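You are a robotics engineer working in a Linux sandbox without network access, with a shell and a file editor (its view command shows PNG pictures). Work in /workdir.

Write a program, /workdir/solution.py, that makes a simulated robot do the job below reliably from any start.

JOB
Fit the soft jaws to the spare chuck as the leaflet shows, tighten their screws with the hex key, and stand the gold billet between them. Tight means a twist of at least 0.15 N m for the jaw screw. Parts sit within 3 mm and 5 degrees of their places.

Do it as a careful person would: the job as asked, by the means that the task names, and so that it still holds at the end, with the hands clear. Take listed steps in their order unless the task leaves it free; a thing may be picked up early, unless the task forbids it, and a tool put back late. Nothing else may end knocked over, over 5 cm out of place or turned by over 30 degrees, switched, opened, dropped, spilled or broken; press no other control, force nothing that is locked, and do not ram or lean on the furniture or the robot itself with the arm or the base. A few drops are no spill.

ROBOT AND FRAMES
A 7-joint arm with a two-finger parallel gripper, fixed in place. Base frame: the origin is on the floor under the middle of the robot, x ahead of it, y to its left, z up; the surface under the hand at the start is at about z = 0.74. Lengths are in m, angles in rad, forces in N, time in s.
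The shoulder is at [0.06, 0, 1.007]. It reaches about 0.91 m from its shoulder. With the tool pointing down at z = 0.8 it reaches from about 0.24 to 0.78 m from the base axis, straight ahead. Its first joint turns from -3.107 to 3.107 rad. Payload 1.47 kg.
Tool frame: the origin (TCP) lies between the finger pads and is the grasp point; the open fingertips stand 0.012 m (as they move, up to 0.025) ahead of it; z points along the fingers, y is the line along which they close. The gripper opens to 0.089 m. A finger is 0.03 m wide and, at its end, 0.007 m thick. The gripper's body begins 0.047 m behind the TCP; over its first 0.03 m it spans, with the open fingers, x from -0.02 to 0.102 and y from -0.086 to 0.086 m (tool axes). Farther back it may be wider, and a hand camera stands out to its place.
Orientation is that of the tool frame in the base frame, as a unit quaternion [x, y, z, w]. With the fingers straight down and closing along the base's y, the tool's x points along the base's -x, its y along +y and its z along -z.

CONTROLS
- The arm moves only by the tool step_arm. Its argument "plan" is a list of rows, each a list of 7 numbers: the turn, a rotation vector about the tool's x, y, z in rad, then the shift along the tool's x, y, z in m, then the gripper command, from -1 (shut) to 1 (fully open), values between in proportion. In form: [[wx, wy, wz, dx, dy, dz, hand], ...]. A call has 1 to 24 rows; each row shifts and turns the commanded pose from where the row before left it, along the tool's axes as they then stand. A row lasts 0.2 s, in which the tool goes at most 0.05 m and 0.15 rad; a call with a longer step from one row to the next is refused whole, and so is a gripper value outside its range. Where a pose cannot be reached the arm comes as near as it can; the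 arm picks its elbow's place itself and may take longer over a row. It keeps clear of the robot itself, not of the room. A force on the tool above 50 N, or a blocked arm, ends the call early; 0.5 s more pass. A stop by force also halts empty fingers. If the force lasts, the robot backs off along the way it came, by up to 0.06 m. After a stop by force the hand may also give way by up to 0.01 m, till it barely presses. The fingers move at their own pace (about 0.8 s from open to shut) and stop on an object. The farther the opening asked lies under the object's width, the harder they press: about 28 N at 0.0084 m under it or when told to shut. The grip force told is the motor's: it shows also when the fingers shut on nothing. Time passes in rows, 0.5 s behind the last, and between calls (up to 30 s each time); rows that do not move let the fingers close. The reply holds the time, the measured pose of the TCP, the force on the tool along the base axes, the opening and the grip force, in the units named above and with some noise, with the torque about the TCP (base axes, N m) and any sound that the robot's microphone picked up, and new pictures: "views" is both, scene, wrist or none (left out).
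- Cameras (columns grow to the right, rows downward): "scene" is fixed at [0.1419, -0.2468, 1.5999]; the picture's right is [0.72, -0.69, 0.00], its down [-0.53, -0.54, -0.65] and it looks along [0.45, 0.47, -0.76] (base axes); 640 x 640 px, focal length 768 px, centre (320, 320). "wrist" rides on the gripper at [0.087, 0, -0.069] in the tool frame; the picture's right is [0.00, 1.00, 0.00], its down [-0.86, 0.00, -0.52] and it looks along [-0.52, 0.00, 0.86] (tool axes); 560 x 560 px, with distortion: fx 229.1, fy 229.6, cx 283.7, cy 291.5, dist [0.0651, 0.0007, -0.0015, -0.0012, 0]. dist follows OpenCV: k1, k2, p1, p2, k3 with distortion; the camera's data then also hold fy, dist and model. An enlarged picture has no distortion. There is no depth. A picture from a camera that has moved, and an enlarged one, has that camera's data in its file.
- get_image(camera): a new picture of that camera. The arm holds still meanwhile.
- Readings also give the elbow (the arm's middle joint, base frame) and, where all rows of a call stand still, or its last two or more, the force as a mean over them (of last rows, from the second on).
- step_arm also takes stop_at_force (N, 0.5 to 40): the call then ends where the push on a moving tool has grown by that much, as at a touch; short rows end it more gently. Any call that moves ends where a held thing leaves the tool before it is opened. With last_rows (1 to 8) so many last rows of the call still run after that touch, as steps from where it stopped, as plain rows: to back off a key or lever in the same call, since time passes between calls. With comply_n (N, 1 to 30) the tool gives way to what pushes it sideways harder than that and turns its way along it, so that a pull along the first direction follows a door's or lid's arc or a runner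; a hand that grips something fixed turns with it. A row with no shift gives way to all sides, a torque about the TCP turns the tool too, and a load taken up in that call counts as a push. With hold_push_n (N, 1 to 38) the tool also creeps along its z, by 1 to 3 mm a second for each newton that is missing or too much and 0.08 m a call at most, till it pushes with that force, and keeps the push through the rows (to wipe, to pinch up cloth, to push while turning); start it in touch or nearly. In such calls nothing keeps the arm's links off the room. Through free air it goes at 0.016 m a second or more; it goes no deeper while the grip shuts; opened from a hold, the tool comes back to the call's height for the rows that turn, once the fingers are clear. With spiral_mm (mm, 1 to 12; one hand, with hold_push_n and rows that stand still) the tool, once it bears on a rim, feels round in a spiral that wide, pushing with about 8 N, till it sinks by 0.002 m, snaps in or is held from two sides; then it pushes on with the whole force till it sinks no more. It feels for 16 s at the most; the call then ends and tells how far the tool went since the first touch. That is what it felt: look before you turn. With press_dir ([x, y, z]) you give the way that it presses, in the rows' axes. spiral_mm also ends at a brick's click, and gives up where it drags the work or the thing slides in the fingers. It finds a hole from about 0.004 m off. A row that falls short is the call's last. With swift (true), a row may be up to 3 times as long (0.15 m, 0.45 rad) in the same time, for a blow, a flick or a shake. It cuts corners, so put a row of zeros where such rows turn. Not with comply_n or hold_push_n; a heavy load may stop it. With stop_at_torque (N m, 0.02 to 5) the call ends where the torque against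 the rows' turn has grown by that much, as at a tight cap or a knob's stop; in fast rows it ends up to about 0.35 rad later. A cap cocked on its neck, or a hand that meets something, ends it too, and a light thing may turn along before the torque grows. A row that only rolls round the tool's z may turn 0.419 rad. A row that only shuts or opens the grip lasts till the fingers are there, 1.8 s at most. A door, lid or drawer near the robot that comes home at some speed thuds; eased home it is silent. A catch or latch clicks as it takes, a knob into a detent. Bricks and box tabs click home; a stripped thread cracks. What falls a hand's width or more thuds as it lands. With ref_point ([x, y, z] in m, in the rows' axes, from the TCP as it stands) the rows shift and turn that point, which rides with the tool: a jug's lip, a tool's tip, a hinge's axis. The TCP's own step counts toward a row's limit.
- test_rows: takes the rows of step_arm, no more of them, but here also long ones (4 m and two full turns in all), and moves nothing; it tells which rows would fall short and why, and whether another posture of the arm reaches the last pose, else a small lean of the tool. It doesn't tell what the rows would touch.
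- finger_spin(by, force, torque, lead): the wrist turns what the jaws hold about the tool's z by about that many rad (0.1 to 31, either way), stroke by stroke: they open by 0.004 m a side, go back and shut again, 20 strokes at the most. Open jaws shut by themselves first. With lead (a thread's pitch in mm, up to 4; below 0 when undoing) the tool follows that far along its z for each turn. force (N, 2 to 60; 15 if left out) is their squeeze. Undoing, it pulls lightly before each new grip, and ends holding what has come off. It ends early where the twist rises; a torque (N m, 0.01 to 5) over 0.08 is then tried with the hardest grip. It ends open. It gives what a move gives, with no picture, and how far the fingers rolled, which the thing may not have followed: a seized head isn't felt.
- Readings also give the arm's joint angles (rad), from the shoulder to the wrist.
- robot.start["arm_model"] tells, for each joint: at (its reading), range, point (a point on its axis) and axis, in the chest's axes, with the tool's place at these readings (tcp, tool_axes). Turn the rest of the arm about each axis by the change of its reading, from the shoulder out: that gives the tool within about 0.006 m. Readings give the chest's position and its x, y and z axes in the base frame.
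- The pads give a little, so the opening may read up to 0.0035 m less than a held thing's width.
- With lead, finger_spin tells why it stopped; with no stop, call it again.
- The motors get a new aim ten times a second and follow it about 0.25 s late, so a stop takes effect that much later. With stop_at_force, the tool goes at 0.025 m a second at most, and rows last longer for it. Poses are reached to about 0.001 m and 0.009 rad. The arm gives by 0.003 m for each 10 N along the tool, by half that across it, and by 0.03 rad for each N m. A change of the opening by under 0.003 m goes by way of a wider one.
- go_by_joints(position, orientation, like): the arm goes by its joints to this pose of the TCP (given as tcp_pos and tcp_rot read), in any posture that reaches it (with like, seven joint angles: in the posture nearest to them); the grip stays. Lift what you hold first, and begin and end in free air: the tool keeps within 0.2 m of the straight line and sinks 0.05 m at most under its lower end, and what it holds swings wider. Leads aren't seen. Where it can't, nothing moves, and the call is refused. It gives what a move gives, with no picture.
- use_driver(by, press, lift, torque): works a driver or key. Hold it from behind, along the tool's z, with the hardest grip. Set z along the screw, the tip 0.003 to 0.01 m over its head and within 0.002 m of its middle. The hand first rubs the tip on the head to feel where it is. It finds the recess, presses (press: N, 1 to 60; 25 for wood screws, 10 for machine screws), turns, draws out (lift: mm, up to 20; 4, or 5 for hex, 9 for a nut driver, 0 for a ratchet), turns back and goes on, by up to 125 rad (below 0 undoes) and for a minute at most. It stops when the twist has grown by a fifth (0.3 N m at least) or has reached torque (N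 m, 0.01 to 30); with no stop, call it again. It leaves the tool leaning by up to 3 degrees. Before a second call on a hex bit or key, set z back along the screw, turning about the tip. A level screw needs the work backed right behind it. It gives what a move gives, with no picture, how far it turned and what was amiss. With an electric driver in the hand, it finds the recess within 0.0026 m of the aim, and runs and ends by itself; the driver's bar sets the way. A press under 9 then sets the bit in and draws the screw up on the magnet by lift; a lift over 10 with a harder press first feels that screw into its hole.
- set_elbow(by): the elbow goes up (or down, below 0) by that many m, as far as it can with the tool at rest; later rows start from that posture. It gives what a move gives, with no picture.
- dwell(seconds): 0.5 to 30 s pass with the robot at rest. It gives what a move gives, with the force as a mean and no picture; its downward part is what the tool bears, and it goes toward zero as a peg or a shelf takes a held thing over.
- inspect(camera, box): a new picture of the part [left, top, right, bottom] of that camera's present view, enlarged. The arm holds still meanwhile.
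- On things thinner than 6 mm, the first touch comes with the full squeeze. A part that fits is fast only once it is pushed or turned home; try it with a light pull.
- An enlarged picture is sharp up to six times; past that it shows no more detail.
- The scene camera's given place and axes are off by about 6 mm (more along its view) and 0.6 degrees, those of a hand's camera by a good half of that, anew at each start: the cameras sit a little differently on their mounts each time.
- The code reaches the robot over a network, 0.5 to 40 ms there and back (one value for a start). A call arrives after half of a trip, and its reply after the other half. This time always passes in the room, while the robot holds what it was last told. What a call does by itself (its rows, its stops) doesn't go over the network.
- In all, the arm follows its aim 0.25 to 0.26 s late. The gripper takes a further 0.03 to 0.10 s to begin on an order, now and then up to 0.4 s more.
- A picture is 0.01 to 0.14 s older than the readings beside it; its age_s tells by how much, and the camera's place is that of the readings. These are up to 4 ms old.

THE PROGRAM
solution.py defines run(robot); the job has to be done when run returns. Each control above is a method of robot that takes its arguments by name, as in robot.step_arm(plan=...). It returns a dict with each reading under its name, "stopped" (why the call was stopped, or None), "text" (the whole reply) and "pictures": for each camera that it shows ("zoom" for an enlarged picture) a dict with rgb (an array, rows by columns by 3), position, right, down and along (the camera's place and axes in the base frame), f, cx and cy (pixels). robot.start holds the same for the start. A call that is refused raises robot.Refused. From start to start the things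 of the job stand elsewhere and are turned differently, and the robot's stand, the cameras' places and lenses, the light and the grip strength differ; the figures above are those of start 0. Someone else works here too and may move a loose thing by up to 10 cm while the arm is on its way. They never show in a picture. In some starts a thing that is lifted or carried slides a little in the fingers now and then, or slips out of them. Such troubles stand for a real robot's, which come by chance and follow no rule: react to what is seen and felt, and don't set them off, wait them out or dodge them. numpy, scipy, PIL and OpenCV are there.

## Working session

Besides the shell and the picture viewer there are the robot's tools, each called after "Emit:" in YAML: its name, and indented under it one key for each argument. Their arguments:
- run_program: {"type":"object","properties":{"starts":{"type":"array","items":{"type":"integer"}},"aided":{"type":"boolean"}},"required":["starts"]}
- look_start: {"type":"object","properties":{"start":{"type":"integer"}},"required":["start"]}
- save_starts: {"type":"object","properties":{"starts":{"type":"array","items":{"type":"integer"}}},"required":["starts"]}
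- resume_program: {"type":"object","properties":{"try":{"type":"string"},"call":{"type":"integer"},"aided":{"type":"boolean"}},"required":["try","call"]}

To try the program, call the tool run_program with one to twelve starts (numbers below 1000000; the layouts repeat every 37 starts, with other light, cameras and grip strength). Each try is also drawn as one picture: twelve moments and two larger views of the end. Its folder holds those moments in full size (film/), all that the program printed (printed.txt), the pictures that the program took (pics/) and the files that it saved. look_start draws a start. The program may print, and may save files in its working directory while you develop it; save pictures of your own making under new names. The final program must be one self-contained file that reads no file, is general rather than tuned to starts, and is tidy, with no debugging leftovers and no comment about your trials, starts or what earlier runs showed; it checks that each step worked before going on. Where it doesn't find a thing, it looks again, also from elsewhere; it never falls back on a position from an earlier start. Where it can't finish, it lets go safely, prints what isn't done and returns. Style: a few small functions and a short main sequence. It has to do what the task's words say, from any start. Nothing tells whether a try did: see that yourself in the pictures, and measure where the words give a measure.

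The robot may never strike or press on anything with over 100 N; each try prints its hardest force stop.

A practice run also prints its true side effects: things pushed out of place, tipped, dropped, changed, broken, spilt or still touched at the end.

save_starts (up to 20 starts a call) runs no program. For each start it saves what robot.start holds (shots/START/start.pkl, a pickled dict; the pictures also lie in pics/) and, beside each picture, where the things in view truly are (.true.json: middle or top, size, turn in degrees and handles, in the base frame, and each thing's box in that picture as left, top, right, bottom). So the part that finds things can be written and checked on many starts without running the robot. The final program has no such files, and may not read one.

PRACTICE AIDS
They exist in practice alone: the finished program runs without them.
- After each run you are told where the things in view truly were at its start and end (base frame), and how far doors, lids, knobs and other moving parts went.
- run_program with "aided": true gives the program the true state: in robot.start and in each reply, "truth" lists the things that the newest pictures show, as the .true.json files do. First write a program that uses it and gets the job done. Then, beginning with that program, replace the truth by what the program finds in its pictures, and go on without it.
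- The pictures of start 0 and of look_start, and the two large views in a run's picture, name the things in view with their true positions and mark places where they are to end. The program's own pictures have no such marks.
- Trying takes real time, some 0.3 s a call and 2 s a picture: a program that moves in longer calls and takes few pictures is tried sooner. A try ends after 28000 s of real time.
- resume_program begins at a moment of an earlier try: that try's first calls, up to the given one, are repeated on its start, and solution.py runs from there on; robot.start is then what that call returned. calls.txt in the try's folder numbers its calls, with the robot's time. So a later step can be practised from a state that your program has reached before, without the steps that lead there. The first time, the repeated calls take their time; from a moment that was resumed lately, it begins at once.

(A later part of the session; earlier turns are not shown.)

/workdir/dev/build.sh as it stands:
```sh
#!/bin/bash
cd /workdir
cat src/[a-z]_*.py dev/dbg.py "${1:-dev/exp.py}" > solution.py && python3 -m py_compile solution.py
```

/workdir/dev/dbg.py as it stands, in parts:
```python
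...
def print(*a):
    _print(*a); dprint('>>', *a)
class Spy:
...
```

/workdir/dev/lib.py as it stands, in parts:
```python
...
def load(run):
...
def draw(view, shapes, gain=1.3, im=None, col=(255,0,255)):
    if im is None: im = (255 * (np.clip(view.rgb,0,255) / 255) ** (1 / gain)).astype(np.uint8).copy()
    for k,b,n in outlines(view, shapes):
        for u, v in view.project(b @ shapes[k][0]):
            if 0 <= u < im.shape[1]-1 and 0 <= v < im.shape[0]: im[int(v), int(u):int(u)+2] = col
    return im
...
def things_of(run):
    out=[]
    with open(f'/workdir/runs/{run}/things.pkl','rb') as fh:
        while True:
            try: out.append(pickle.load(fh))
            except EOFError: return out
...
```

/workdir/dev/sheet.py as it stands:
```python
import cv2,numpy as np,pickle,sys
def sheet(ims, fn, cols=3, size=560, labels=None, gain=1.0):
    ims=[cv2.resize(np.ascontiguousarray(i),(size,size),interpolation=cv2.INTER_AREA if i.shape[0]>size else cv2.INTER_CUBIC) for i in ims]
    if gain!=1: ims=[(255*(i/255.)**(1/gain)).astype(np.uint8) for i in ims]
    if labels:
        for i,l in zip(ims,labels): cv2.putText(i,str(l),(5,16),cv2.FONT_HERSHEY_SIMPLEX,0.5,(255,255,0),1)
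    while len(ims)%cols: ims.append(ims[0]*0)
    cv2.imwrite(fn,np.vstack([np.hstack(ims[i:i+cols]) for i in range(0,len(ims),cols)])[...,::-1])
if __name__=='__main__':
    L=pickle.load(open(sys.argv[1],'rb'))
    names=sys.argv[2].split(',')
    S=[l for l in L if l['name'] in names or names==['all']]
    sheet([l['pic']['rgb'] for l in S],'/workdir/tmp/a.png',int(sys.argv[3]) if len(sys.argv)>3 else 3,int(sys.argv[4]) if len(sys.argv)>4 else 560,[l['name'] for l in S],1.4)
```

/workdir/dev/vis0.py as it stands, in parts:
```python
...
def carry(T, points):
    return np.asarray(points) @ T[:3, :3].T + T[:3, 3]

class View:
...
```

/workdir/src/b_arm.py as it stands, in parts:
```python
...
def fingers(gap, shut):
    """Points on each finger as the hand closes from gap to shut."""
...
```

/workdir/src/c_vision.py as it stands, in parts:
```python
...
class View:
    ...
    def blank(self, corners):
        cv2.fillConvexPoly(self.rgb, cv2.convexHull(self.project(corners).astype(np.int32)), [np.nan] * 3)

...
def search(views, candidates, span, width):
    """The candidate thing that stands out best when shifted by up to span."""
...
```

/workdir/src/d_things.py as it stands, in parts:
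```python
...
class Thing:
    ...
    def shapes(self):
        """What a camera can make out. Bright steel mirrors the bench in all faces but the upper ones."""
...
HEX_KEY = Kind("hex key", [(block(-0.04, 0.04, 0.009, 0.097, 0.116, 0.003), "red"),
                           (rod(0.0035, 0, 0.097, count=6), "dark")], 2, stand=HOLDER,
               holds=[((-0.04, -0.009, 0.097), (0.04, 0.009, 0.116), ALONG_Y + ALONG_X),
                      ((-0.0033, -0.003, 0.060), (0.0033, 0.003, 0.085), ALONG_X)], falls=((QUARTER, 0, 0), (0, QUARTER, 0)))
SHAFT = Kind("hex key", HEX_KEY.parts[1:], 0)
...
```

```bash
cd /workdir; for s in 68 57 62 65 46; do echo "== $s"; grep -n -B4 -A3 '>> ' runs/036_start$s/dbg.txt | cut -c1-220 | head -60; done
```

```text
== 68
17-132 t199 see key moved [-0.3  0.1] 0.2 share 0.76 err [ 0.3  0.5 -0.2  0.3]
18-136 t204 see soft jaw moved [1.  0.3] 0.4 share 0.89 err [-0.2  0.  -0.2  1.1]
19-152 t218   grip gap 30.2/30 tilt 10 bend 0.9 J [ 0.6  1.   0.1  1.1 -0.2  0.9  0.6]
20-   [154 t=222.4 step_arm] stopped in row 9: the held thing left the tool; the commanded pose is now the measured one {'heard': 'thud'} p [0.6898, 0.2326, 0.8801] gap 0.0 J [ 0.3  0.6  0.1  1.4 -0.1  0.9  0.4]
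21:>> stopped in row 9: the held thing left the tool; the commanded pose is now the measured one; looking again
22-   [176 t=281.1 set_elbow]  {'out of reach, approached as far as the arm can': 'row 1'} p [0.6135, 0.3581, 0.8884] gap 0.0 J [ 1.   0.7 -0.5  1.5  0.2  0.9  0.5]
23-   [178 t=284.6 set_elbow]  {'out of reach, approached as far as the arm can': 'row 1'} p [0.5919, 0.4354, 0.8679] gap 0.0 J [ 1.   1.  -0.3  1.  -0.3  1.3  1.5]
24-181 t287 examine soft jaw [ 27. 145. -51.] up [0. 0. 1.] -> [0. 0. 1.] [0.89 0.76] err [-0.6 -0.6 -0.2  0.7]
25-186 t304 see soft jaw moved [-0.2  0. ] 0.2 share 0.87 err [-0.8 -0.6 -0.2  0.9]
26-196 t315   grip gap 30.0/30 tilt 0 bend 1.2 J [ 0.5  1.2  0.   0.8 -0.   1.2  0.5]
27:>> the soft jaw did not come up; looking again
28-   [198 t=317.0 step_arm] stopped in row 1: the held thing left the tool; the commanded pose is now the measured one  p [0.6708, 0.3641, 0.8254] gap 0.0 J [ 0.5  1.1  0.   0.8 -0.   1.3  0.5]
29-   [219 t=374.6 set_elbow]  {'out of reach, approached as far as the arm can': 'row 1'} p [0.6131, 0.3567, 0.8888] gap 0.0 J [ 0.9  0.6 -0.3  1.5  0.   0.9  0.6]
30-   [222 t=378.9 set_elbow]  {'out of reach, approached as far as the arm can': 'row 1'} p [0.5807, 0.4625, 0.8585] gap 0.0 J [ 1.1  1.3 -0.6  0.6 -0.1  1.5  1.7]
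--
101-584 t947   tip [ -3.2  -1.  125.1] change [-15.3   0.5   1.8] pitch 1.6 err [-2.1  4.2 -0.1  0. ] screws [(840, -80.0), (834, 62.0), (840, -85.0)]
102-601 t966   lowered [ 0.9 -1.  -0.7] F [-0.1, -0.3, 0.3]
103-   [602 t=967.5 step_arm]  {'heard': 'thud, thud'} p [0.6222, -0.1805, 0.8634] gap 0.0278 J [-0.2  0.6 -0.1  1.5  0.   1.2 -0.1]
104-605 t970 see hex key moved [ -8.4 -11.6] 13.8 share 0.00 err [  1.7  91.7  48.7 -88. ]
105:>> the hex key is not where it should be; looking again
106-   [628 t=1014.6 set_elbow]  {'out of reach, approached as far as the arm can': 'row 1'} p [0.5955, -0.2754, 0.8535] gap 0.0278 J [-0.2  0.6 -0.3  1.6  0.2  1.  -0.1]
107-   [631 t=1020.2 set_elbow]  {'out of reach, approached as far as the arm can': 'row 1'} p [0.642, -0.1551, 0.8538] gap 0.0278 J [ 0.3  0.8 -0.4  1.5 -0.4  1.2  2. ]
108-633 t1021 examine hex key [ -38. -500.  -57.] up [0. 1. 0.] -> [0. 1. 0.] [0.86 0.72] err [ 0.5 -0.1 -0.2  0.5]
109-639 t1043 see hex key moved [-0.1  0.4] 0.0 share 0.79 err [ 0.4  0.2 -0.2  0.4]
110-655 t1057   grip gap 6.6/7 tilt 0 bend 0.8 J [-0.6  0.8  0.1  1.5 -0.1  0.9 -0.4]
111-   [656 t=1058.4 step_arm]  {'heard': 'thud'} p [0.6185, -0.2805, 0.8179] gap 0.0001 J [-0.6  0.7  0.1  1.5 -0.1  1.  -0.4]
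112:>> the hex key did not come up; looking again
113-   [657 t=1059.4 step_arm] stopped in row 3: the held thing left the tool; the commanded pose is now the measured one  p [0.6194, -0.2808, 0.8258] gap 0.0001 J [-0.6  0.7  0.1  1.5 -0.1  1.  -0.4]
114-   [661 t=1068.9 set_elbow]  {'out of reach, approached as far as the arm can': 'row 1'} p [0.5284, 0.456, 1.0624] gap 0.0001 J [ 0.6  0.5  0.4  1.3 -0.5  1.3  1. ]
115-   [678 t=1102.6 set_elbow]  {'out of reach, approached as far as the arm can': 'row 1'} p [0.6543, -0.2647, 0.8498] gap 0.0001 J [-0.4  0.5 -0.   1.9  0.3  0.4 -0.5]
--
240-1285 t2081 see billet moved [-0.6  0.2] 0.2 share 0.99 err [-0.1 -0.2 -0.2  0. ]
241-1292 t2089   grip gap 43.7/44 tilt 0 bend 1.0 J [ 0.3  0.8 -0.3  1.4  0.3  1.  -0.4]
242-1301 t2101   lowered [ 0.3 -0.1  0.4] F [0.0, 0.9, -2.1]
243-1305 t2105 see billet moved [ 0.5 -0.1] 0.5 share 0.75 err [-0.4 -0.2 -0.2  0. ]
244:>> Done.
== 57
25-192 t274 see soft jaw moved [1.2 0.8] 0.3 share 0.77 err [-1.1 -0.5 -0.4 -0.3]
26-208 t288   grip gap 29.8/30 tilt 35 bend 0.5 J [ 0.6  1.4  0.2  0.7 -0.1  0.5 -0.2]
27-   [211 t=293.7 set_elbow]  {'out of reach, approached as far as the arm can': 'row 1'} p [0.5932, 0.4394, 0.7967] gap 0.0298 J [ 0.3  0.9  0.3  1.4  0.4  0.7 -1.5]
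28-213 t296   lowered [ 1.4  1.7 21.1] F [-0.4, -0.3, 0.2]
29:>> the soft jaw did not go into its place; looking again
30-217 t301   lowered [ 0.4 -1.5 20.8] F [1.3, -0.3, 0.8]
31-220 t305   lowered [ 1.4  1.  20.1] F [0.1, 0.0, 0.9]
32-   [223 t=310.2 set_elbow]  {'out of reach, approached as far as the arm can': 'row 1'} p [0.6077, 0.4569, 0.803] gap 0.0298 J [ 0.8  0.8 -0.1  1.5 -0.5  0.5  1.1]
--
168-909 t1420 see billet moved [0.2 0. ] 0.0 share 0.77 err [-0.8 -0.3 -0.4  0. ]
169-920 t1431   grip gap 44.1/44 tilt 0 bend 1.1 J [-0.   0.9 -0.1  1.2  0.1  1.1 -0.1]
170-937 t1450   lowered [ 1.1 -1.7  1.1] F [0.3, 0.3, -2.5]
171-941 t1453 see billet moved [ 0.3 -1.7] 1.2 share 0.81 err [-1.5 -0.6 -0.4  0. ]
172:>> Done.
== 62
22-160 t222 see soft jaw moved [ 0.3 -0.5] 0.9 share 0.72 err [-1.1  0.5 -0.5 -0.8]
23-164 t227 see soft jaw moved [ 0.4 -0.1] 0.0 share 0.86 err [ 0.1  0.5 -0.5  1. ]
24-180 t242   grip gap 30.2/30 tilt 20 bend 0.8 J [-0.7  1.1 -0.2  1.  -0.1  0.8  0.8]
25-   [182 t=244.1 step_arm] stopped in row 1: the held thing left the tool; the commanded pose is now the measured one  p [0.5578, -0.5642, 0.8166] gap 0.0001 J [-0.7  1.  -0.2  1.  -0.1  0.8  0.8]
26:>> stopped in row 1: the held thing left the tool; the commanded pose is now the measured one; looking again
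27-   [193 t=261.4 set_elbow]  {'out of reach, approached as far as the arm can': 'row 1'} p [-0.0581, -0.5283, 1.0651] gap 0.0001 J [-1.1 -0.1 -0.7  1.9  0.1  0.9 -0.3]
28-   [196 t=263.3 set_elbow]  {'out of reach, approached as far as the arm can': 'row 1'} p [-0.0581, -0.5284, 1.0651] gap 0.0001 J [-1.1 -0.1 -0.7  1.9  0.1  0.9 -0.3]
29-   [206 t=303.4 set_elbow]  {'out of reach, approached as far as the arm can': 'row 1'} p [0.5198, -0.4682, 0.8575] gap 0.0001 J [-0.2  0.6 -0.5  1.8 -0.2  0.4  0.9]
--
41-280 t416 see soft jaw moved [0.8 0.6] 0.5 share 0.80 err [-0.2  0.3 -0.5 -0.8]
42-285 t423 see soft jaw moved [-0.4 -0.1] 1.5 share 0.84 err [-0.8  0.2 -0.5  0.6]
43-294 t432   grip gap 29.9/30 tilt 0 bend 0.9 J [-0.8  0.8 -0.1  1.5  0.1  0.9  0.2]
44-   [296 t=435.8 step_arm] stopped in row 7: the held thing left the tool; the commanded pose is now the measured one  p [0.4095, -0.5101, 0.9111] gap 0.0 J [-0.8  0.6 -0.2  1.4  0.1  1.2  0. ]
45:>> stopped in row 7: the held thing left the tool; the commanded pose is now the measured one; looking again
46-   [307 t=451.6 set_elbow]  {'out of reach, approached as far as the arm can': 'row 1'} p [-0.0574, -0.5281, 1.0598] gap 0.0 J [-1.  -0.1 -0.8  1.9  0.   0.9 -0.3]
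47-   [310 t=453.6 set_elbow]  {'out of reach, approached as far as the arm can': 'row 1'} p [-0.0574, -0.5281, 1.0598] gap 0.0 J [-1.  -0.1 -0.8  1.9  0.   0.9 -0.3]
48-   [322 t=492.0 set_elbow]  {'out of reach, approached as far as the arm can': 'row 1'} p [0.5088, -0.4433, 0.8601] gap 0.0 J [-0.4  0.7 -0.4  1.4 -0.1  1.1  0.9]
--
219-1129 t1777   lowered [-0.1 -0.3 14.7] F [-0.1, 0.5, -2.5]
220-   [1130 t=1784.8 step_arm] stopped in row 10: it sank and bears again, or is held from two sides; the commanded pose is now the measured one {'the tool went since the first touch': [0.0002, 0.002, 0.0005]} p [0.2195
221-1130 t1785   spiral [-0.3  1.4  0.6] F [1.2, -0.2, -2.9]
222-1134 t1788 see billet moved [-0.5  0.7] 9.7 share 0.76 err [-0.8  0.  -0.5  0. ]
223:>> Done.
== 65
20-154 t211 see key moved [-0.   0.3] 0.2 share 0.74 err [ 1.1 -0.1 -0.3  0.4]
21-158 t218 see soft jaw moved [ 1.7 -0.6] 2.1 share 0.99 err [-0.  -0.2 -0.3  1. ]
22-174 t232   grip gap 29.9/30 tilt 0 bend 0.8 J [ 0.3  0.7 -0.   1.6  0.   0.8  0.2]
23-   [176 t=235.6 step_arm] stopped in row 8: the held thing left the tool; the commanded pose is now the measured one  p [0.6908, -0.0319, 0.8904] gap 0.0002 J [ 0.   0.6 -0.1  1.4  0.1  1.1 -0.1]
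24:>> stopped in row 8: the held thing left the tool; the commanded pose is now the measured one; looking again
25-   [177 t=236.3 step_arm] stopped in row 1: the held thing left the tool; the commanded pose is now the measured one  p [0.6903, -0.0321, 0.89] gap 0.0002 J [ 0.   0.6 -0.1  1.4  0.1  1.1 -0.1]
26-   [198 t=291.7 set_elbow]  {'out of reach, approached as far as the arm can': 'row 1'} p [0.6954, 0.2563, 0.8575] gap 0.0002 J [ 0.8  0.7 -0.4  1.7 -0.3  0.5  0.9]
27-   [200 t=294.0 set_elbow]  {'out of reach, approached as far as the arm can': 'row 1'} p [0.6806, 0.2902, 0.8614] gap 0.0002 J [ 0.9  0.7 -0.5  1.6 -0.6  0.6  1.5]
--
198-1087 t1674 see billet moved [0.5 0.1] 0.6 share 1.00 err [-0.  -0.6 -0.3  0. ]
199-1103 t1688   grip gap 43.5/44 tilt 0 bend 1.0 J [-0.2  0.9 -0.3  1.2  0.3  1.1 -0.2]
200-1120 t1708   lowered [0.1 0.4 1.3] F [0.7, -1.1, -1.8]
201-1124 t1711 see billet moved [-0.3  0.4] 2.5 share 0.80 err [ 0.1 -0.4 -0.3  0. ]
202:>> Done.
== 46
14-92 t146 see key moved [-0.2  0.1] 0.3 share 0.73 err [ 0.1  0.4 -0.2 -0.2]
15-96 t152 see key moved [1.  0.4] 1.1 share 0.70 err [ 1.2 -0.4 -0.2 -0.4]
16-103 t160   grip gap 11.9/12 tilt 0 bend 0.8 J [ 0.5  0.7  0.2  1.7 -0.2  0.8  0.8]
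17-   [105 t=162.4 step_arm] stopped in row 4: the held thing left the tool; the commanded pose is now the measured one  p [0.5217, 0.3721, 0.8683] gap 0.0 J [ 0.5  0.5  0.2  1.6 -0.1  1.   0.7]
18:>> stopped in row 4: the held thing left the tool; the commanded pose is now the measured one; looking again
19-   [129 t=207.0 set_elbow]  {'out of reach, approached as far as the arm can': 'row 1'} p [0.4787, 0.401, 0.8704] gap 0.0 J [ 1.3  0.6 -0.6  1.6 -0.   1.1  0.8]
20-   [131 t=210.3 set_elbow]  {'out of reach, approached as far as the arm can': 'row 1'} p [0.4256, 0.4537, 0.8559] gap 0.0 J [ 1.5  0.7 -0.5  1.6 -0.4  1.1  1.9]
21-134 t212 examine key [-73. 150. -57.] up [0. 0. 1.] -> [0. 0. 1.] [0.98 0.99] err [ 0.8 -0.2 -0.2 -0.2]
--
174-1000 t1521 see billet moved [-0.  0.] 0.2 share 1.00 err [ 0.4 -0.2 -0.2  0. ]
175-1009 t1530   grip gap 43.7/44 tilt 0 bend 0.9 J [-0.1  0.7  0.1  1.5 -0.1  0.9 -0.5]
176-1026 t1550   lowered [ 0.1 -0.5  1.3] F [-0.6, 0.9, -2.5]
177-1030 t1553 see billet moved [ 0.4 -1.1] 2.9 share 0.76 err [ 1.1 -0.2 -0.2  0. ]
178:>> Done.
```

```bash
cd /workdir; sed -n 88,140p runs/036_start68/dbg.txt | cut -c1-240; echo; sed -n 24,45p runs/036_start57/dbg.txt | cut -c1-260; sed -n 208,226p runs/036_start57/calls.txt
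```

```text
538 t851     twist [-1. -0. -6.] F [-1.1, -0.9, 3.6] M [-0.08, 0.11, -0.04] J3 0.1
539 t856     twist [ 0.7  0.4 -6.6] F [-1.5, -0.9, 4.8] M [-0.01, 0.04, -0.01] J3 -0.3
545 t870   tip [  2.9  -0.5 123.7] change [ 3. -0. -0.] pitch -2.0 err [-0.8 -0.  -0.3  0.7] screws [(840, -80.0), (834, 62.0), (840, -85.0)]
550 t880 see screw rack moved [ 0.9 -0.7] 0.1 share 0.84 err [ 0.9 -0.5 -0.2 -0.1]
554 t884   tip [ 12.2  -1.4 122.9] change [ 8.5 -0.3 -0.3] pitch -6.5 err [ 5.7  0.5 -0.2 -0. ] screws [(840, -80.0), (834, 62.0), (840, -85.0)]
569 t897   lowered [ 0.6 -0.2 21.2] F [-0.3, -0.7, 0.3]
   [570 t=914.4 step_arm]  {'the tool went since the first touch': [0.0015, -0.0003, -0.0018]} p [0.4702, -0.0054, 0.8889] gap 0.0181 J [-0.2 -0.   0.1  2.3 -0.   1.   0. ]
570 t914   spiral [ 2.4 -1.3 19.6] F [-1.0, 0.2, 8.6]
   [571 t=931.2 step_arm]  {'the tool went since the first touch': [0.0, -0.0056, -0.0028]} p [0.4702, -0.0109, 0.8861] gap 0.0181 J [-0.2 -0.   0.1  2.3 -0.   1.  -0. ]
571 t931   spiral [ 2.4 -6.8 16.8] F [1.7, -0.1, 5.8]
575 t935 see screw rack moved [-7.7  0.9] 1.4 share 0.41 err [ 4.2  7.4 -0.2  0.4]
580 t944 see key holder moved [-0.1  0.5] 0.1 share 0.92 err [-0.2 -0.6 -0.2 -0.2]
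584 t947 see hex key moved [  7.8 -13.2] 0.0 share 0.00 err [ 2.1 -2.9  0.5  0. ]
584 t947   tip [ -3.2  -1.  125.1] change [-15.3   0.5   1.8] pitch 1.6 err [-2.1  4.2 -0.1  0. ] screws [(840, -80.0), (834, 62.0), (840, -85.0)]
601 t966   lowered [ 0.9 -1.  -0.7] F [-0.1, -0.3, 0.3]
   [602 t=967.5 step_arm]  {'heard': 'thud, thud'} p [0.6222, -0.1805, 0.8634] gap 0.0278 J [-0.2  0.6 -0.1  1.5  0.   1.2 -0.1]
605 t970 see hex key moved [ -8.4 -11.6] 13.8 share 0.00 err [  1.7  91.7  48.7 -88. ]
>> the hex key is not where it should be; looking again
   [628 t=1014.6 set_elbow]  {'out of reach, approached as far as the arm can': 'row 1'} p [0.5955, -0.2754, 0.8535] gap 0.0278 J [-0.2  0.6 -0.3  1.6  0.2  1.  -0.1]
   [631 t=1020.2 set_elbow]  {'out of reach, approached as far as the arm can': 'row 1'} p [0.642, -0.1551, 0.8538] gap 0.0278 J [ 0.3  0.8 -0.4  1.5 -0.4  1.2  2. ]
633 t1021 examine hex key [ -38. -500.  -57.] up [0. 1. 0.] -> [0. 1. 0.] [0.86 0.72] err [ 0.5 -0.1 -0.2  0.5]
639 t1043 see hex key moved [-0.1  0.4] 0.0 share 0.79 err [ 0.4  0.2 -0.2  0.4]
655 t1057   grip gap 6.6/7 tilt 0 bend 0.8 J [-0.6  0.8  0.1  1.5 -0.1  0.9 -0.4]
   [656 t=1058.4 step_arm]  {'heard': 'thud'} p [0.6185, -0.2805, 0.8179] gap 0.0001 J [-0.6  0.7  0.1  1.5 -0.1  1.  -0.4]
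>> the hex key did not come up; looking again
   [657 t=1059.4 step_arm] stopped in row 3: the held thing left the tool; the commanded pose is now the measured one  p [0.6194, -0.2808, 0.8258] gap 0.0001 J [-0.6  0.7  0.1  1.5 -0.1  1.  -0.4]
   [661 t=1068.9 set_elbow]  {'out of reach, approached as far as the arm can': 'row 1'} p [0.5284, 0.456, 1.0624] gap 0.0001 J [ 0.6  0.5  0.4  1.3 -0.5  1.3  1. ]
   [678 t=1102.6 set_elbow]  {'out of reach, approached as far as the arm can': 'row 1'} p [0.6543, -0.2647, 0.8498] gap 0.0001 J [-0.4  0.5 -0.   1.9  0.3  0.4 -0.5]
   [680 t=1106.2 set_elbow]  {'out of reach, approached as far as the arm can': 'row 1'} p [0.6813, -0.1967, 0.8534] gap 0.0001 J [-0.   0.5 -0.3  1.8 -0.5  0.5  1.1]
683 t1109 examine hex key [ 101. -503.  -57.] up [0. 1. 0.] -> [0. 1. 0.] [0.79 0.75] err [-0.4  0.  -0.2  0.4]
688 t1126 see hex key moved [ 2.6 -0.1] 0.1 share 0.70 err [ 2.2 -0.  -0.2  0.4]
693 t1133   grip gap 80.1/80 tilt 30 bend 0.2 J [-0.9  0.9  0.5  1.7 -0.4  0.2 -0.3]
   [696 t=1138.0 set_elbow]  {'out of reach, approached as far as the arm can': 'row 1'} p [0.6352, -0.1765, 0.9041] gap 0.0801 J [-0.7  0.6  0.5  1.5 -0.1  1.1 -0.2]
700 t1142 see screw rack moved [1.  0.3] 1.2 share 0.63 err [-0.1 -0.1 -0.2 -0.3]
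704 t1147   tip [86.4 -0.2 66.6] change [-0.2 -0.2  0.4] pitch -49.6 err [-0.2 -0.2 -0.2 -0.2] screws [(840, -80.0), (834, 62.0), (840, -85.0)]
715 t1159   lowered [ 0.6  0.2 -0.3] F [0.6, 0.8, 0.6]
719 t1162 see hex key moved [0. 0.] 22.5 share 0.65 err [ -1.3  -0.4  -0.6 -20.6]
724 t1170 see hex key moved [0. 0.] 17.6 share 0.51 err [-0.6 -0.2 -0.7 -3. ]
729 t1176   grip gap 17.5/18 tilt 7 bend 0.9 J [-0.6  0.1  0.6  2.3 -0.   0.9 -1.5]
   [732 t=1183.9 set_elbow]  {'out of reach, approached as far as the arm can': 'row 1'} p [0.6076, 0.2769, 0.9756] gap 0.0175 J [ 0.4  0.5  0.2  1.3 -0.1  1.3 -2.6]
735 t1187   tip [ -1.1  -0.4 103.7] change [-0.1 -0.4 -0. ] pitch 0.5 err [ 0.1  0.3 -0.2  0.1] screws [(840, -80.0), (834, 62.0), (840, -85.0)]
741 t1194     head [ 0.5  0.2 -6.7] F [0.2, -0.6, -0.2] M [0.06, -0.04, 0.01] J3 0.1
742 t1199     twist [ -0.8  -0.  -11. ] F [-3.7, -1.9, 7.1] M [-0.15, 0.38, 0.01] J3 -0.2
743 t1204     twist [  0.7   0.3 -11.4] F [-1.0, -0.9, 5.0] M [-0.12, 0.13, -0.02] J3 -0.6
   [745 t=1207.1 set_elbow]  {'out of reach, approached as far as the arm can': 'row 1'} p [0.6179, 0.254, 0.9722] gap 0.0175 J [ 0.7  0.5 -0.4  1.4  0.2  1.3  2.5]
750 t1220   tip [ -1.2   0.1 106.9] change [-0.1  0.6  0. ] pitch 0.5 err [ 0.6 -0.4 -0.2 -0.4] screws [(840, -80.0), (833, 151.0), (840, -85.0)]
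763 t1234     head [  0.7   0.1 -11.2] F [-0.7, 0.4, 0.7] M [0.04, 0.02, -0.01] J3 0.5
764 t1239     twist [ -0.6  -0.2 -11.8] F [-3.2, -0.4, 6.6] M [-0.08, 0.35, 0.06] J3 0.1
   [765 t=1243.2 step_arm] stopped in row 18: the torque grew by the amount asked; the commanded pose is now the measured one  p [0.6193, 0.2541, 0.9557] gap 0.0175 J [ 0.6  0.5 -0.2  1.4  0.1  1.2  1.8]
765 t1243     twist [  0.3   0.7 -12.1] F [1.1, 0.7, 0.3] M [0.07, -0.01, 0.01] J3 -0.2
771 t1257   tip [  0.8  -0.4 107.1] change [ 1.9 -0.4  0. ] pitch -0.5 err [-1.1  0.1 -0.3 -0.4] screws [(840, -80.0), (832, -106.0), (840, -85.0)]
787 t1270     head [0.2 0.4 0.3] F [-0.9, 0.0, -0.4] M [0.02, 0.0, 0.02] J3 0.4
788 t1276     twist [ 1.4 -0.6 -0.3] F [-0.2, -0.6, 5.4] M [-0.06, 0.13, -0.02] J3 0.0

186 t260 see soft jaw moved [-0.4  0.5] 0.0 share 0.95 err [-0.5 -0.4 -0.4  0.2]
192 t274 see soft jaw moved [1.2 0.8] 0.3 share 0.77 err [-1.1 -0.5 -0.4 -0.3]
208 t288   grip gap 29.8/30 tilt 35 bend 0.5 J [ 0.6  1.4  0.2  0.7 -0.1  0.5 -0.2]
   [211 t=293.7 set_elbow]  {'out of reach, approached as far as the arm can': 'row 1'} p [0.5932, 0.4394, 0.7967] gap 0.0298 J [ 0.3  0.9  0.3  1.4  0.4  0.7 -1.5]
213 t296   lowered [ 1.4  1.7 21.1] F [-0.4, -0.3, 0.2]
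>> the soft jaw did not go into its place; looking again
217 t301   lowered [ 0.4 -1.5 20.8] F [1.3, -0.3, 0.8]
220 t305   lowered [ 1.4  1.  20.1] F [0.1, 0.0, 0.9]
   [223 t=310.2 set_elbow]  {'out of reach, approached as far as the arm can': 'row 1'} p [0.6077, 0.4569, 0.803] gap 0.0298 J [ 0.8  0.8 -0.1  1.5 -0.5  0.5  1.1]
225 t313   lowered [-0.4 -1.6 19.9] F [0.1, 0.7, 0.2]
229 t316 see soft jaw moved [ 2.3 -3.2] 0.7 share 0.85 err [-0.9  0.7 -0.2  1.4]
251 t352 see soft jaw moved [0.3 0.2] 0.7 share 0.67 err [-0.7  0.9 -0.2  0.7]
256 t358   grip gap 29.9/30 tilt 0 bend 0.9 J [ 0.6  0.8  0.1  1.4 -0.1  0.9 -2. ]
266 t372   lowered [1.1 0.4 2.6] F [-0.4, -0.9, 0.3]
270 t376 see soft jaw moved [-0.1 -0.4] 0.9 share 0.77 err [ 0.  -0.4 -0.4 -0.7]
274 t381 see screw moved [0.3 0.9] 0.6 share 0.79 err [-1.2  0.1  0.1  0. ]
290 t395   grip gap 12.8/13 tilt 0 bend 0.9 J [ 0.3  0.6 -0.4  1.7  0.3  0.9 -0.2]
299 t408   lowered [0.7 0.2 0.3] F [0.5, 0.1, 0.6]
303 t412 see screw moved [-1.   0.5] 8.7 share 0.76 err [-1.8  0.2 -0.6  0. ]
307 t416 see screw moved [1.1 0.2] 0.6 share 0.80 err [-0.7  0.2  0.1  0. ]
315 t424   grip gap 12.9/13 tilt 0 bend 0.9 J [ 0.2  0.7 -0.4  1.7  0.4  0.9 -0.1]
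320 t435   lowered [ 0.5 -0.1  0.4] F [0.3, -0.4, 0.1]
208 288.3 s step_arm
209 289.6 s step_arm
210 292.5 s step_arm
211 293.7 s set_elbow
212 295.0 s step_arm
213 296.0 s step_arm
214 297.1 s step_arm
215 299.3 s step_arm
216 300.5 s step_arm
217 301.4 s step_arm
218 303.3 s step_arm
219 304.2 s step_arm
220 305.2 s step_arm
221 306.4 s step_arm
222 308.7 s step_arm
223 310.2 s set_elbow
224 311.8 s step_arm
225 312.9 s step_arm
226 313.8 s step_arm
```

View /workdir/runs/036_start68/film.png

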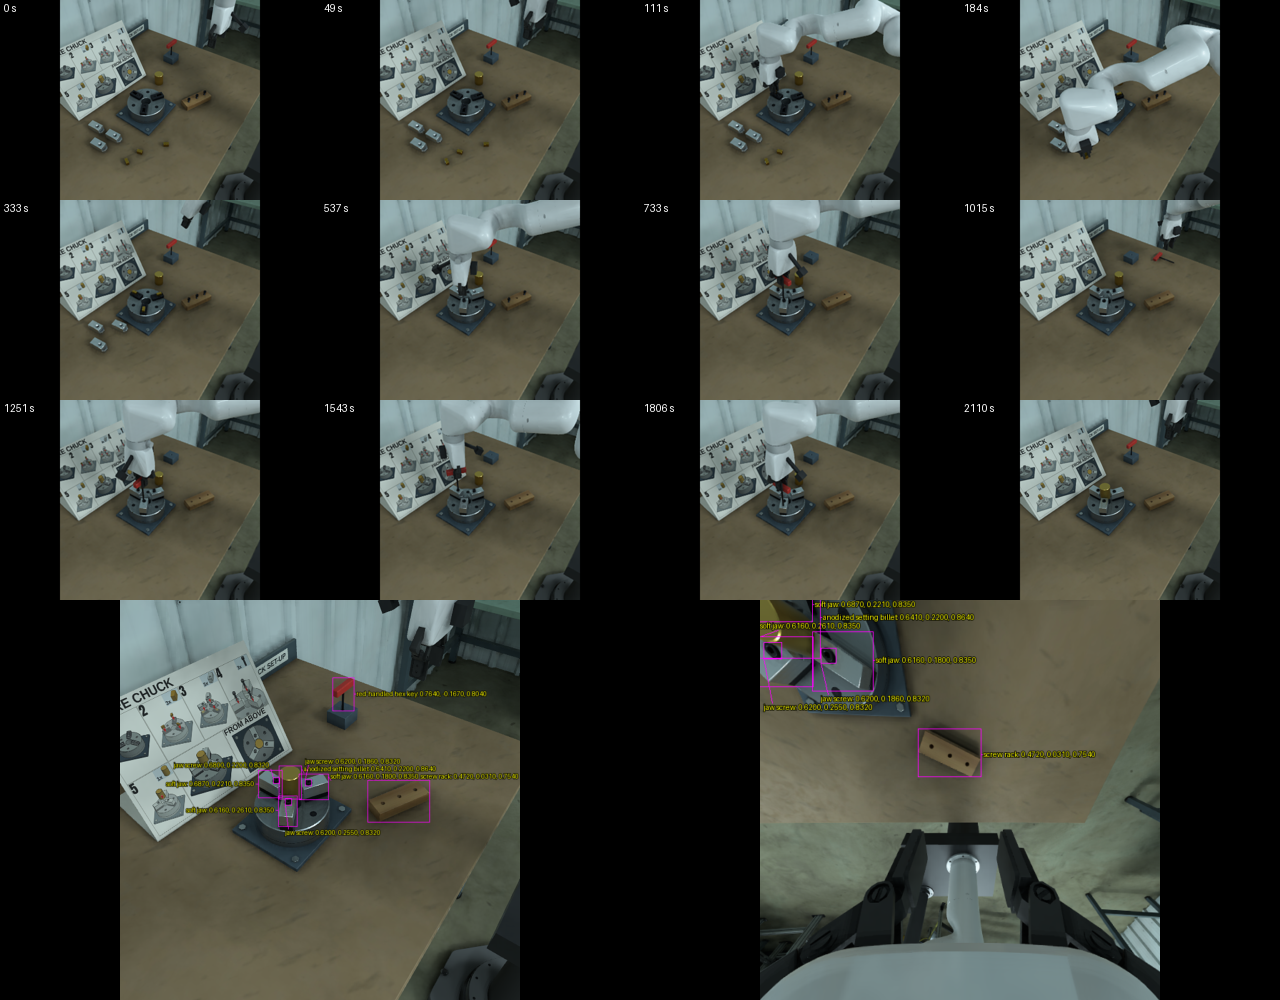

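```bash
cd /workdir; ls dev tmp | head -80; cat dev/lib.py; grep -l "resum\|RESUME" dev/* tmp/*.py 2>/dev/null; sed -n 540,556p runs/036_start68/calls.txt; sed -n 580,603p runs/036_start68/calls.txt
```

```text
dev:
ba0.py
base0.py
base1.py
build.sh
c1.py
chuckdrop.py
dbg.py
drops.py
e1.py
e2.py
e3.py
ed.py
exp.py
exp1.py
inject.py
lg
lg2
lib.py
meas.py
meas2.py
mk.py
prof.py
record.py
sheet.py
show.py
t.py
tdrop.py
tex.py
tfall.py
thold.py
thold2.py
tlean.py
tlean2.py
tplan.py
tspot.py
tsurvey.py
ttip.py
tway.py
vis0.py
wire.py

tmp:
a.png
b.png
e1.py
e2.py
e3.py
e4.py
e5.py
e6.py
e7.py
e8.py
e9.py
layout0.pkl
layout1.pkl
layout10.pkl
layout11.pkl
layout12.pkl
layout13.pkl
layout14.pkl
layout15.pkl
layout16.pkl
layout17.pkl
layout18.pkl
layout19.pkl
layout2.pkl
layout20.pkl
layout21.pkl
layout22.pkl
layout23.pkl
layout24.pkl
layout25.pkl
layout26.pkl
layout27.pkl
layout28.pkl
layout29.pkl
layout3.pkl
layout30.pkl
layout31.pkl
import glob, pickle, sys, time
for f in sorted(glob.glob('/workdir/src/[a-z]_*.py')): exec(compile(open(f).read(), f, 'exec'))
sys.path.insert(0,'/workdir/dev')
from sheet import sheet
np.set_printoptions(suppress=True, precision=2, linewidth=200)
def load(run):
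    out=[]
    with open(f'/workdir/runs/{run}/log.pkl','rb') as fh:
        while True:
            try: l=pickle.load(fh)
            except EOFError: break
            if 'png' in l: l['pic']['rgb']=cv2.imdecode(l.pop('png'),1)
            out.append(l)
    return out
def draw(view, shapes, gain=1.3, im=None, col=(255,0,255)):
    if im is None: im = (255 * (np.clip(view.rgb,0,255) / 255) ** (1 / gain)).astype(np.uint8).copy()
    for k,b,n in outlines(view, shapes):
        for u, v in view.project(b @ shapes[k][0]):
            if 0 <= u < im.shape[1]-1 and 0 <= v < im.shape[0]: im[int(v), int(u):int(u)+2] = col
    return im
KN={k.name:k for k in STOCK}
KN['shaft']=SHAFT
DEBUG=lambda *a:None
def things_of(run):
    out=[]
    with open(f'/workdir/runs/{run}/things.pkl','rb') as fh:
        while True:
            try: out.append(pickle.load(fh))
            except EOFError: return out
def cases_of(run):
    out=[]
    with open(f'/workdir/runs/{run}/cases.pkl','rb') as fh:
        while True:
            try: out.append(pickle.load(fh))
            except EOFError: return out
def unflat(t): return Thing(KN[t[0]],*t[1:])
def undump(d):
    b=Bench(Thing(CHUCK,d['chuck'])); b.leaflet=d['leaflet']; b.loose=[unflat(t) for t in d['loose']]; b.fitted=[unflat(t) for t in d['fitted']]
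    b.handled={KN[k] for k in d['handled']}; b.key_yaw=d['key_yaw']; return b
def wire(im,view,solids,col=(255,255,0)):
    for into,half,r in solids:
        P=inv(into)
        if r: C=[carry(P,rod(r,z,z)[:32]) for z in (-half[2],half[2])]; E=[(c[i],c[i-1]) for c in C for i in range(32)]
        else:
            c=np.array(list(product((-1,1),repeat=3))); E=[(carry(P,a*half),carry(P,b*half)) for a in c for b in c if np.abs(a-b).sum()==2]
        for a,b in E:
            if min((a-view.pose[:3,3])@view.pose[:3,2],(b-view.pose[:3,3])@view.pose[:3,2])>0.02:
                cv2.line(im,tuple(view.project(a).astype(int).tolist()),tuple(view.project(b).astype(int).tolist()),col,1)
    return im
dev/mk.py
540 857.8 s step_arm
541 863.2 s step_arm
542 867.4 s step_arm
543 868.9 s step_arm
544 869.9 s dwell
545 870.0 s inspect
546 871.1 s step_arm
547 877.1 s step_arm
548 878.4 s step_arm
549 879.5 s dwell
550 879.5 s inspect
551 880.9 s step_arm
552 882.9 s step_arm
553 883.9 s dwell
554 884.0 s inspect
555 885.2 s step_arm
556 886.0 s step_arm
580 943.5 s inspect
581 944.6 s step_arm
582 946.2 s step_arm
583 947.2 s dwell
584 947.3 s inspect
585 948.5 s step_arm
586 953.9 s step_arm
587 955.0 s step_arm
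588 955.8 s step_arm
589 956.5 s step_arm
590 957.3 s step_arm
591 958.0 s step_arm
592 958.8 s step_arm
593 959.5 s step_arm
594 960.3 s step_arm
595 961.0 s step_arm
596 961.8 s step_arm
597 962.5 s step_arm
598 963.3 s step_arm
599 964.0 s step_arm
600 964.8 s step_arm
601 966.5 s step_arm
602 967.5 s step_arm
603 969.0 s step_arm
```

```bash
cd /workdir; cat dev/mk.py; cat dev/ttip.py; ls runs/*/log.pkl | wc -l; ls runs/*/things.pkl | wc -l; ls runs/03[0-6]*/log.pkl | tr '\n' ' '
```

```text
# mk.py run call : constants for a resumed experiment
from lib import *
r,n=sys.argv[1],int(sys.argv[2]); L=load(r); T=[t for t in things_of(r) if L[t[1]]['n']<=n]
h=[t for t in T if t[0]=='hold'][-1]
sc=[t[3] for t in T if t[0]=='relocate' and t[2]=='screw' and t[4]>0.03]
print('MOUNT=np.array(',h[6].tolist(),')'); print('LOAD=np.array(',(inv(h[7])@h[5]).tolist(),')'); print('SCREWS=np.array(',np.array(sc).tolist(),')')
from lib import *
SH=Kind('shaft',[(rod(0.0035,0,0.097,count=6),'dark')],0); ims=[]; E=[]
for r in sys.argv[1:]:
    L=load(r)
    for what,i,k,p0,sunk,p1,M,P in things_of(r):
        if what=='relocate' and 'tip' in k:
            v=View(L[i]['pic'],M); T=[t for t in L[i]['truth'] if t['name'].startswith('red')]
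            if not T or T[0]['tilt']>12: continue
            T=T[0]; hc=carry(p0,[0,0,.1065]); 
            # start from the best guess, so that the search range is the same for all
            v.blank(carry(p0,HEX_KEY.parts[0][0]))
            f=search(v,[Thing(SH,p0)],0.014,0.001); f,share=refine([v],f)
            tip=f.pose[:3,3]; mid=tip+(hc-tip)/norm(hc-tip)*0.058
            e=(inv(P)[:3,:3]@(mid-T['centre'])*1000); E.append(e)
            if norm(e)>1.5 or share<0.3: print(r,L[i]['n'],e.round(1),f'share {share:.2f}'); ims.append(draw(View(L[i]['pic'],M),f.shapes()))
print(len(E),np.median(E,0),np.std(E,0)); sheet(ims[:8],'../tmp/a.png',4,320)
117
84
runs/030_start3/log.pkl runs/030_start4/log.pkl runs/030_start5/log.pkl runs/030_start6/log.pkl runs/030_start7/log.pkl runs/030_start8/log.pkl runs/031_start3/log.pkl runs/032_start12/log.pkl runs/032_start13/log.pkl runs/032_start14/log.pkl runs/032_start15/log.pkl runs/032_start16/log.pkl runs/032_start18/log.pkl runs/032_start19/log.pkl runs/033_start21/log.pkl runs/033_start22/log.pkl runs/033_start23/log.pkl runs/033_start24/log.pkl runs/033_start25/log.pkl runs/033_start26/log.pkl runs/033_start27/log.pkl runs/033_start28/log.pkl runs/034_start10/log.pkl runs/034_start12/log.pkl runs/034_start13/log.pkl runs/034_start16/log.pkl runs/034_start20/log.pkl runs/034_start29/log.pkl runs/034_start3/log.pkl runs/034_start4/log.pkl runs/034_start5/log.pkl runs/034_start6/log.pkl runs/034_start7/log.pkl runs/034_start8/log.pkl runs/035_start13/log.pkl runs/035_start3/log.pkl runs/035_start31/log.pkl runs/035_start35/log.pkl runs/035_start5/log.pkl runs/036_start41/log.pkl runs/036_start46/log.pkl runs/036_start48/log.pkl runs/036_start52/log.pkl runs/036_start57/log.pkl runs/036_start60/log.pkl runs/036_start62/log.pkl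 runs/036_start65/log.pkl runs/036_start67/log.pkl 
```

```bash
cd /workdir; python3 - <<'EOF'
import glob,re,numpy as np
n=0;E=[]
for f in sorted(glob.glob('runs/0[23]*/dbg.txt')):
    if f<'runs/028': continue
    L=open(f).read().split('\n')
    for i,l in enumerate(L):
        m=re.search(r'  tip \[(.*?)\] change \[(.*?)\] pitch (\S+) err \[(.*?)\]',l)
        if m:
            e=np.array(m.group(4).split(),float); n+=1
            prev=[x for x in L[max(0,i-3):i] if 'see screw rack' in x or 'see key holder' in x]
            where='rack' if prev and 'rack' in prev[-1] else 'holder' if prev else 'jaw'
            E.append((where,np.linalg.norm(e[:3])))
            if np.linalg.norm(e[:3])>2.2 or 'share 0.0' in L[i-1]: print(f[5:-8],where,l[:130], '| low share' if 'share 0.0' in L[i-1] else '')
for w in ('jaw','rack','holder'):
    e=np.array([x for a,x in E if a==w]); print(w,len(e),np.percentile(e,[50,90,99,100]))
EOF
cat > tmp/x.py <<'EOF'
def run(robot):
    r=Spy(robot)
    r.get_image(camera='wrist'); r.inspect(camera='wrist',box=[220,190,350,320]); r.inspect(camera='scene',box=[280,100,500,320])
EOF
dev/build.sh tmp/x.py
```

```text
029_start11 jaw 824 t1234   tip [ -3.8   0.2 115. ] change [ 0.9 -1.   0. ] pitch 0.7 err [ 2.2  0.3 -0.7  0.3] screws [(833, 42.0), (832, -49.0), 
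029_start11 rack 847 t1282   tip [ -3.   -0.1 124.3] change [ 0.3 -0.1 -0. ] pitch 0.2 err [-2.4 -0.2 -0.7  0.3] screws [(832, -46.0), (832, -49.0) 
029_start37 jaw 802 t1298   tip [ -2.2   0.8 101.5] change [-1.7 -0.7  0.1] pitch -1.5 err [ 2.9 -0.6  0.   0.1] screws [(832, -70.0), (832, -46.0 
029_start37 holder 853 t1374   tip [ -1.9   0.5 101.5] change [-2.5 -0.2  0.1] pitch -1.7 err [-1.5 -2.7  0.  -0.5] screws [(832, -70.0), (832, -46.0 
029_start54 holder 1084 t1801   tip [  4.   -0.3 120.6] change [-3.3 -0.   0.3] pitch -3.5 err [-2.   1.3  0.2 -0.1] screws [(832, -80.0), (832, -77. 
029_start62 jaw 398 t506   tip [  0.7  -0.  103.2] change [ 0.8 -0.   0. ] pitch -0.4 err [-0.2  2.3 -0.2  0.3] screws [(840, -138.0), (840, -109. 
036_start41 jaw 378 t496   tip [  0.6   0.8 102.3] change [ 2.8 -0.2  0.1] pitch -0.4 err [-2.2  1.  -0.4  0.3] screws [(840, -11.0), (840, -59.0) 
036_start41 holder 649 t994   tip [ -2.3  -0.  101.6] change [-7.2 -0.7  0.6] pitch -1.0 err [-1.9  2.  -0.2  0.1] screws [(840, -11.0), (834, -119.0 
036_start48 jaw 641 t969   tip [ -7.3  -1.2 100.9] change [ 0.9 -1.2  0. ] pitch 2.9 err [ 2.   0.8 -0.7 -0.4] screws [(832, -61.0), (840, -35.0), 
036_start48 jaw 688 t1047   tip [ -9.2  -0.7 100.5] change [-0.9  0.2 -0.1] pitch 3.9 err [ 1.7  1.5 -0.7  0.5] screws [(832, -61.0), (840, -35.0) 
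036_start48 jaw 750 t1153   tip [-10.7  -0.1 100.5] change [-2.2  0.8 -0.1] pitch 4.7 err [ 1.5  1.5 -0.7  0.4] screws [(832, -61.0), (839, 85.0), 
036_start48 rack 759 t1167   tip [-10.   -0.4 100.8] change [ 0.6 -0.4  0. ] pitch 4.4 err [-1.  -1.9 -1.2  0.4] screws [(832, -61.0), (839, 85.0), 
036_start52 jaw 603 t869   tip [ -6.   -0.5 103.6] change [-4.   0.7  0.1] pitch 0.5 err [ 2.4 -0.8 -0.4 -0.5] screws [(840, -47.0), (840, -34.0), 
036_start52 jaw 630 t916   tip [ -5.7  -0.4 103.5] change [-2.5 -0.1  0. ] pitch 0.3 err [ 1.9 -1.6 -0.3  0.5] screws [(839, 29.0), (840, -34.0),  
036_start52 jaw 686 t1018   tip [ -2.3  -0.6 103.4] change [ 0.3  0.1 -0. ] pitch -2.3 err [ 2.  -1.3 -0.3 -0.3] screws [(836, 19.0), (840, -34.0) 
036_start52 jaw 711 t1058   tip [ -2.9  -0.4 103.3] change [ 0.7 -0.7 -0. ] pitch -2.7 err [ 2.4 -0.6 -0.3  0.4] screws [(836, -156.0), (840, -34. 
036_start52 jaw 730 t1093   tip [  7.5  -0.4 102.9] change [10.5  0.1 -0.5] pitch -8.2 err [-1.6  2.  -0.6  0.2] screws [(835, 1.0), (840, -34.0), 
036_start52 rack 739 t1108   tip [ -5.9   0.5 103.9] change [-13.    0.7   1.9] pitch -1.1 err [-4.   0.2 -0.  -0.2] screws [(835, 1.0), (840, -34. 
036_start52 jaw 786 t1156   tip [  0.5  -0.5 102. ] change [ 0.5 -0.4 -0. ] pitch -0.1 err [ 2.1 -1.6 -0.3 -0. ] screws [(835, 1.0), (840, -34.0), 
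036_start52 jaw 811 t1197   tip [ 11.2  -0.7 101.9] change [11.5 -0.2  0. ] pitch -6.3 err [-2.6  0.3 -0.7 -0.4] screws [(834, 65.0), (840, -34.0) 
036_start52 rack 820 t1210   tip [ -0.6   0.6 102.4] change [-11.6   1.3   1.3] pitch -0.1 err [-3.5  1.5 -0.7 -0. ] screws [(834, 65.0), (840, -34 
036_start62 rack 876 t1399   tip [  0.8   0.7 128.3] change [-2.9  0.8  0.2] pitch -2.2 err [-0.5  2.5 -0.3 -0. ] screws [(832, -146.0), (832, -113 
036_start65 jaw 995 t1548   tip [  3.7   1.  116.6] change [9.6 0.7 0.3] pitch -3.8 err [-0.6  2.3 -0.5  0.3] screws [(832, -62.0), (833, -180.0), 
036_start67 jaw 470 t638   tip [ 12.7  -0.8 102.8] change [13.6  0.3 -0.1] pitch -7.6 err [-4.9 -0.6 -0.5  0.1] screws [(840, -19.0), (836, -16.0) 
036_start67 jaw 752 t1119   tip [ 14.3  -1.2 113.9] change [13.1 -0.6 -0.4] pitch -8.5 err [-5.1  0.2 -0.4 -0.2] screws [(840, -19.0), (832, -20.0 
036_start67 jaw 825 t1234   tip [-16.9  -1.1 110.8] change [-15.1  -0.8  -0.4] pitch 9.6 err [ 7.  -1.3 -0.6 -0.4] screws [(838, 143.0), (832, -20 | low share
036_start68 rack 554 t884   tip [ 12.2  -1.4 122.9] change [ 8.5 -0.3 -0.3] pitch -6.5 err [ 5.7  0.5 -0.2 -0. ] screws [(840, -80.0), (834, 62.0), 
036_start68 holder 584 t947   tip [ -3.2  -1.  125.1] change [-15.3   0.5   1.8] pitch 1.6 err [-2.1  4.2 -0.1  0. ] screws [(840, -80.0), (834, 62.0 | low share
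jaw 390 [1.04641975 1.8493242  2.7369827  7.14492827]
rack 41 [0.96953597 2.50798724 5.037228   5.72538208]
holder 30 [0.96049693 2.43095399 4.23045309 4.69680743]
```

Emit:
resume_program:
  try: "036_start68"
  call: 553
  aided: true

```text
start 68: the program ran to its end; ended at 881 s after 3 calls; force stops 0; side effects: screw rack is still touched; jaw key is still touched; picture: runs/037_start68/film.png
truly, at the start (base frame, m): brass drive key middle [0.463, 0.319, 0.749], turned -143.0 degrees; soft jaw middle [0.745, 0.425, 0.755], turned 6.0 degrees; brass drive key middle [0.541, 0.467, 0.749], turned -28.0 degrees; soft jaw middle [0.653, 0.415, 0.755], turned 5.0 degrees; brass drive key middle [0.527, 0.407, 0.749], turned 18.0 degrees; soft jaw middle [0.672, 0.48, 0.755], turned 6.0 degrees; anodized setting billet middle [0.707, 0.031, 0.77], turned -45.0 degrees; jaw screw middle [0.502, 0.081, 0.767], turned -113.0 degrees; jaw screw middle [0.484, 0.039, 0.767], turned -113.0 degrees; jaw screw middle [0.465, -0.004, 0.767], turned -113.0 degrees; screw rack middle [0.484, 0.039, 0.754], turned -113.0 degrees; red-handled hex key middle [0.765, -0.167, 0.804], turned -91.0 degrees; key holder middle [0.765, -0.167, 0.76], turned -91.0 degrees
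truly, at the end (base frame, m): brass drive key middle [0.703, 0.22, 0.821], turned -180.0 degrees; soft jaw middle [0.745, 0.425, 0.755], turned 6.0 degrees; brass drive key middle [0.608, 0.275, 0.821], turned -60.0 degrees; soft jaw middle [0.678, 0.353, 0.755], turned 22.0 degrees; brass drive key middle [0.609, 0.165, 0.821], turned 60.0 degrees; soft jaw middle [0.672, 0.48, 0.755], turned 6.0 degrees; anodized setting billet middle [0.707, 0.031, 0.77], turned -45.0 degrees; jaw screw middle [0.491, 0.04, 0.767], turned -103.0 degrees; jaw screw middle [0.482, -0.004, 0.767], turned -107.0 degrees; jaw screw middle [0.471, -0.051, 0.767], turned -90.0 degrees; screw rack middle [0.481, -0.005, 0.754], turned -103.0 degrees; red-handled hex key middle [0.496, -0.037, 0.775], turned -72.0 degrees; key holder middle [0.763, -0.17, 0.76], turned -88.0 degrees
```

```bash
cd /workdir/dev; cat > ttip.py <<'EOF'
from lib import *
ims=[]
for arg in sys.argv[1:]:
    r,ns=arg.split(':'); ns=[int(n) for n in ns.split(',')]
    L=load(r)
    for what,i,k,p0,sunk,p1,M,P in things_of(r):
        if k=='shaft' and L[i]['n'] in ns:
            v=View(L[i]['pic'],M); raw=View(L[i]['pic'],M); g=L[i]['gap']
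            for c in fingers(g,g): v.blank(carry(P,c))
            v.blank(carry(p0,HEX_KEY.parts[0][0]))
            im=draw(raw,Thing(SHAFT,p0).shapes(),1.8,col=(0,255,0)); im=draw(raw,Thing(SHAFT,p1).shapes(),im=im)
            m=np.isnan(v.rgb[...,0]).astype(np.uint8); im[cv2.dilate(m,np.ones((3,3)))!=m]=(255,255,0)
            ims.append(im)
sheet(ims[:8],'../tmp/a.png',4,400)
EOF
python3 ttip.py 036_start67:470,752,825 036_start52:730,739,811,820 036_start65:995
```

```text
(no output)
```

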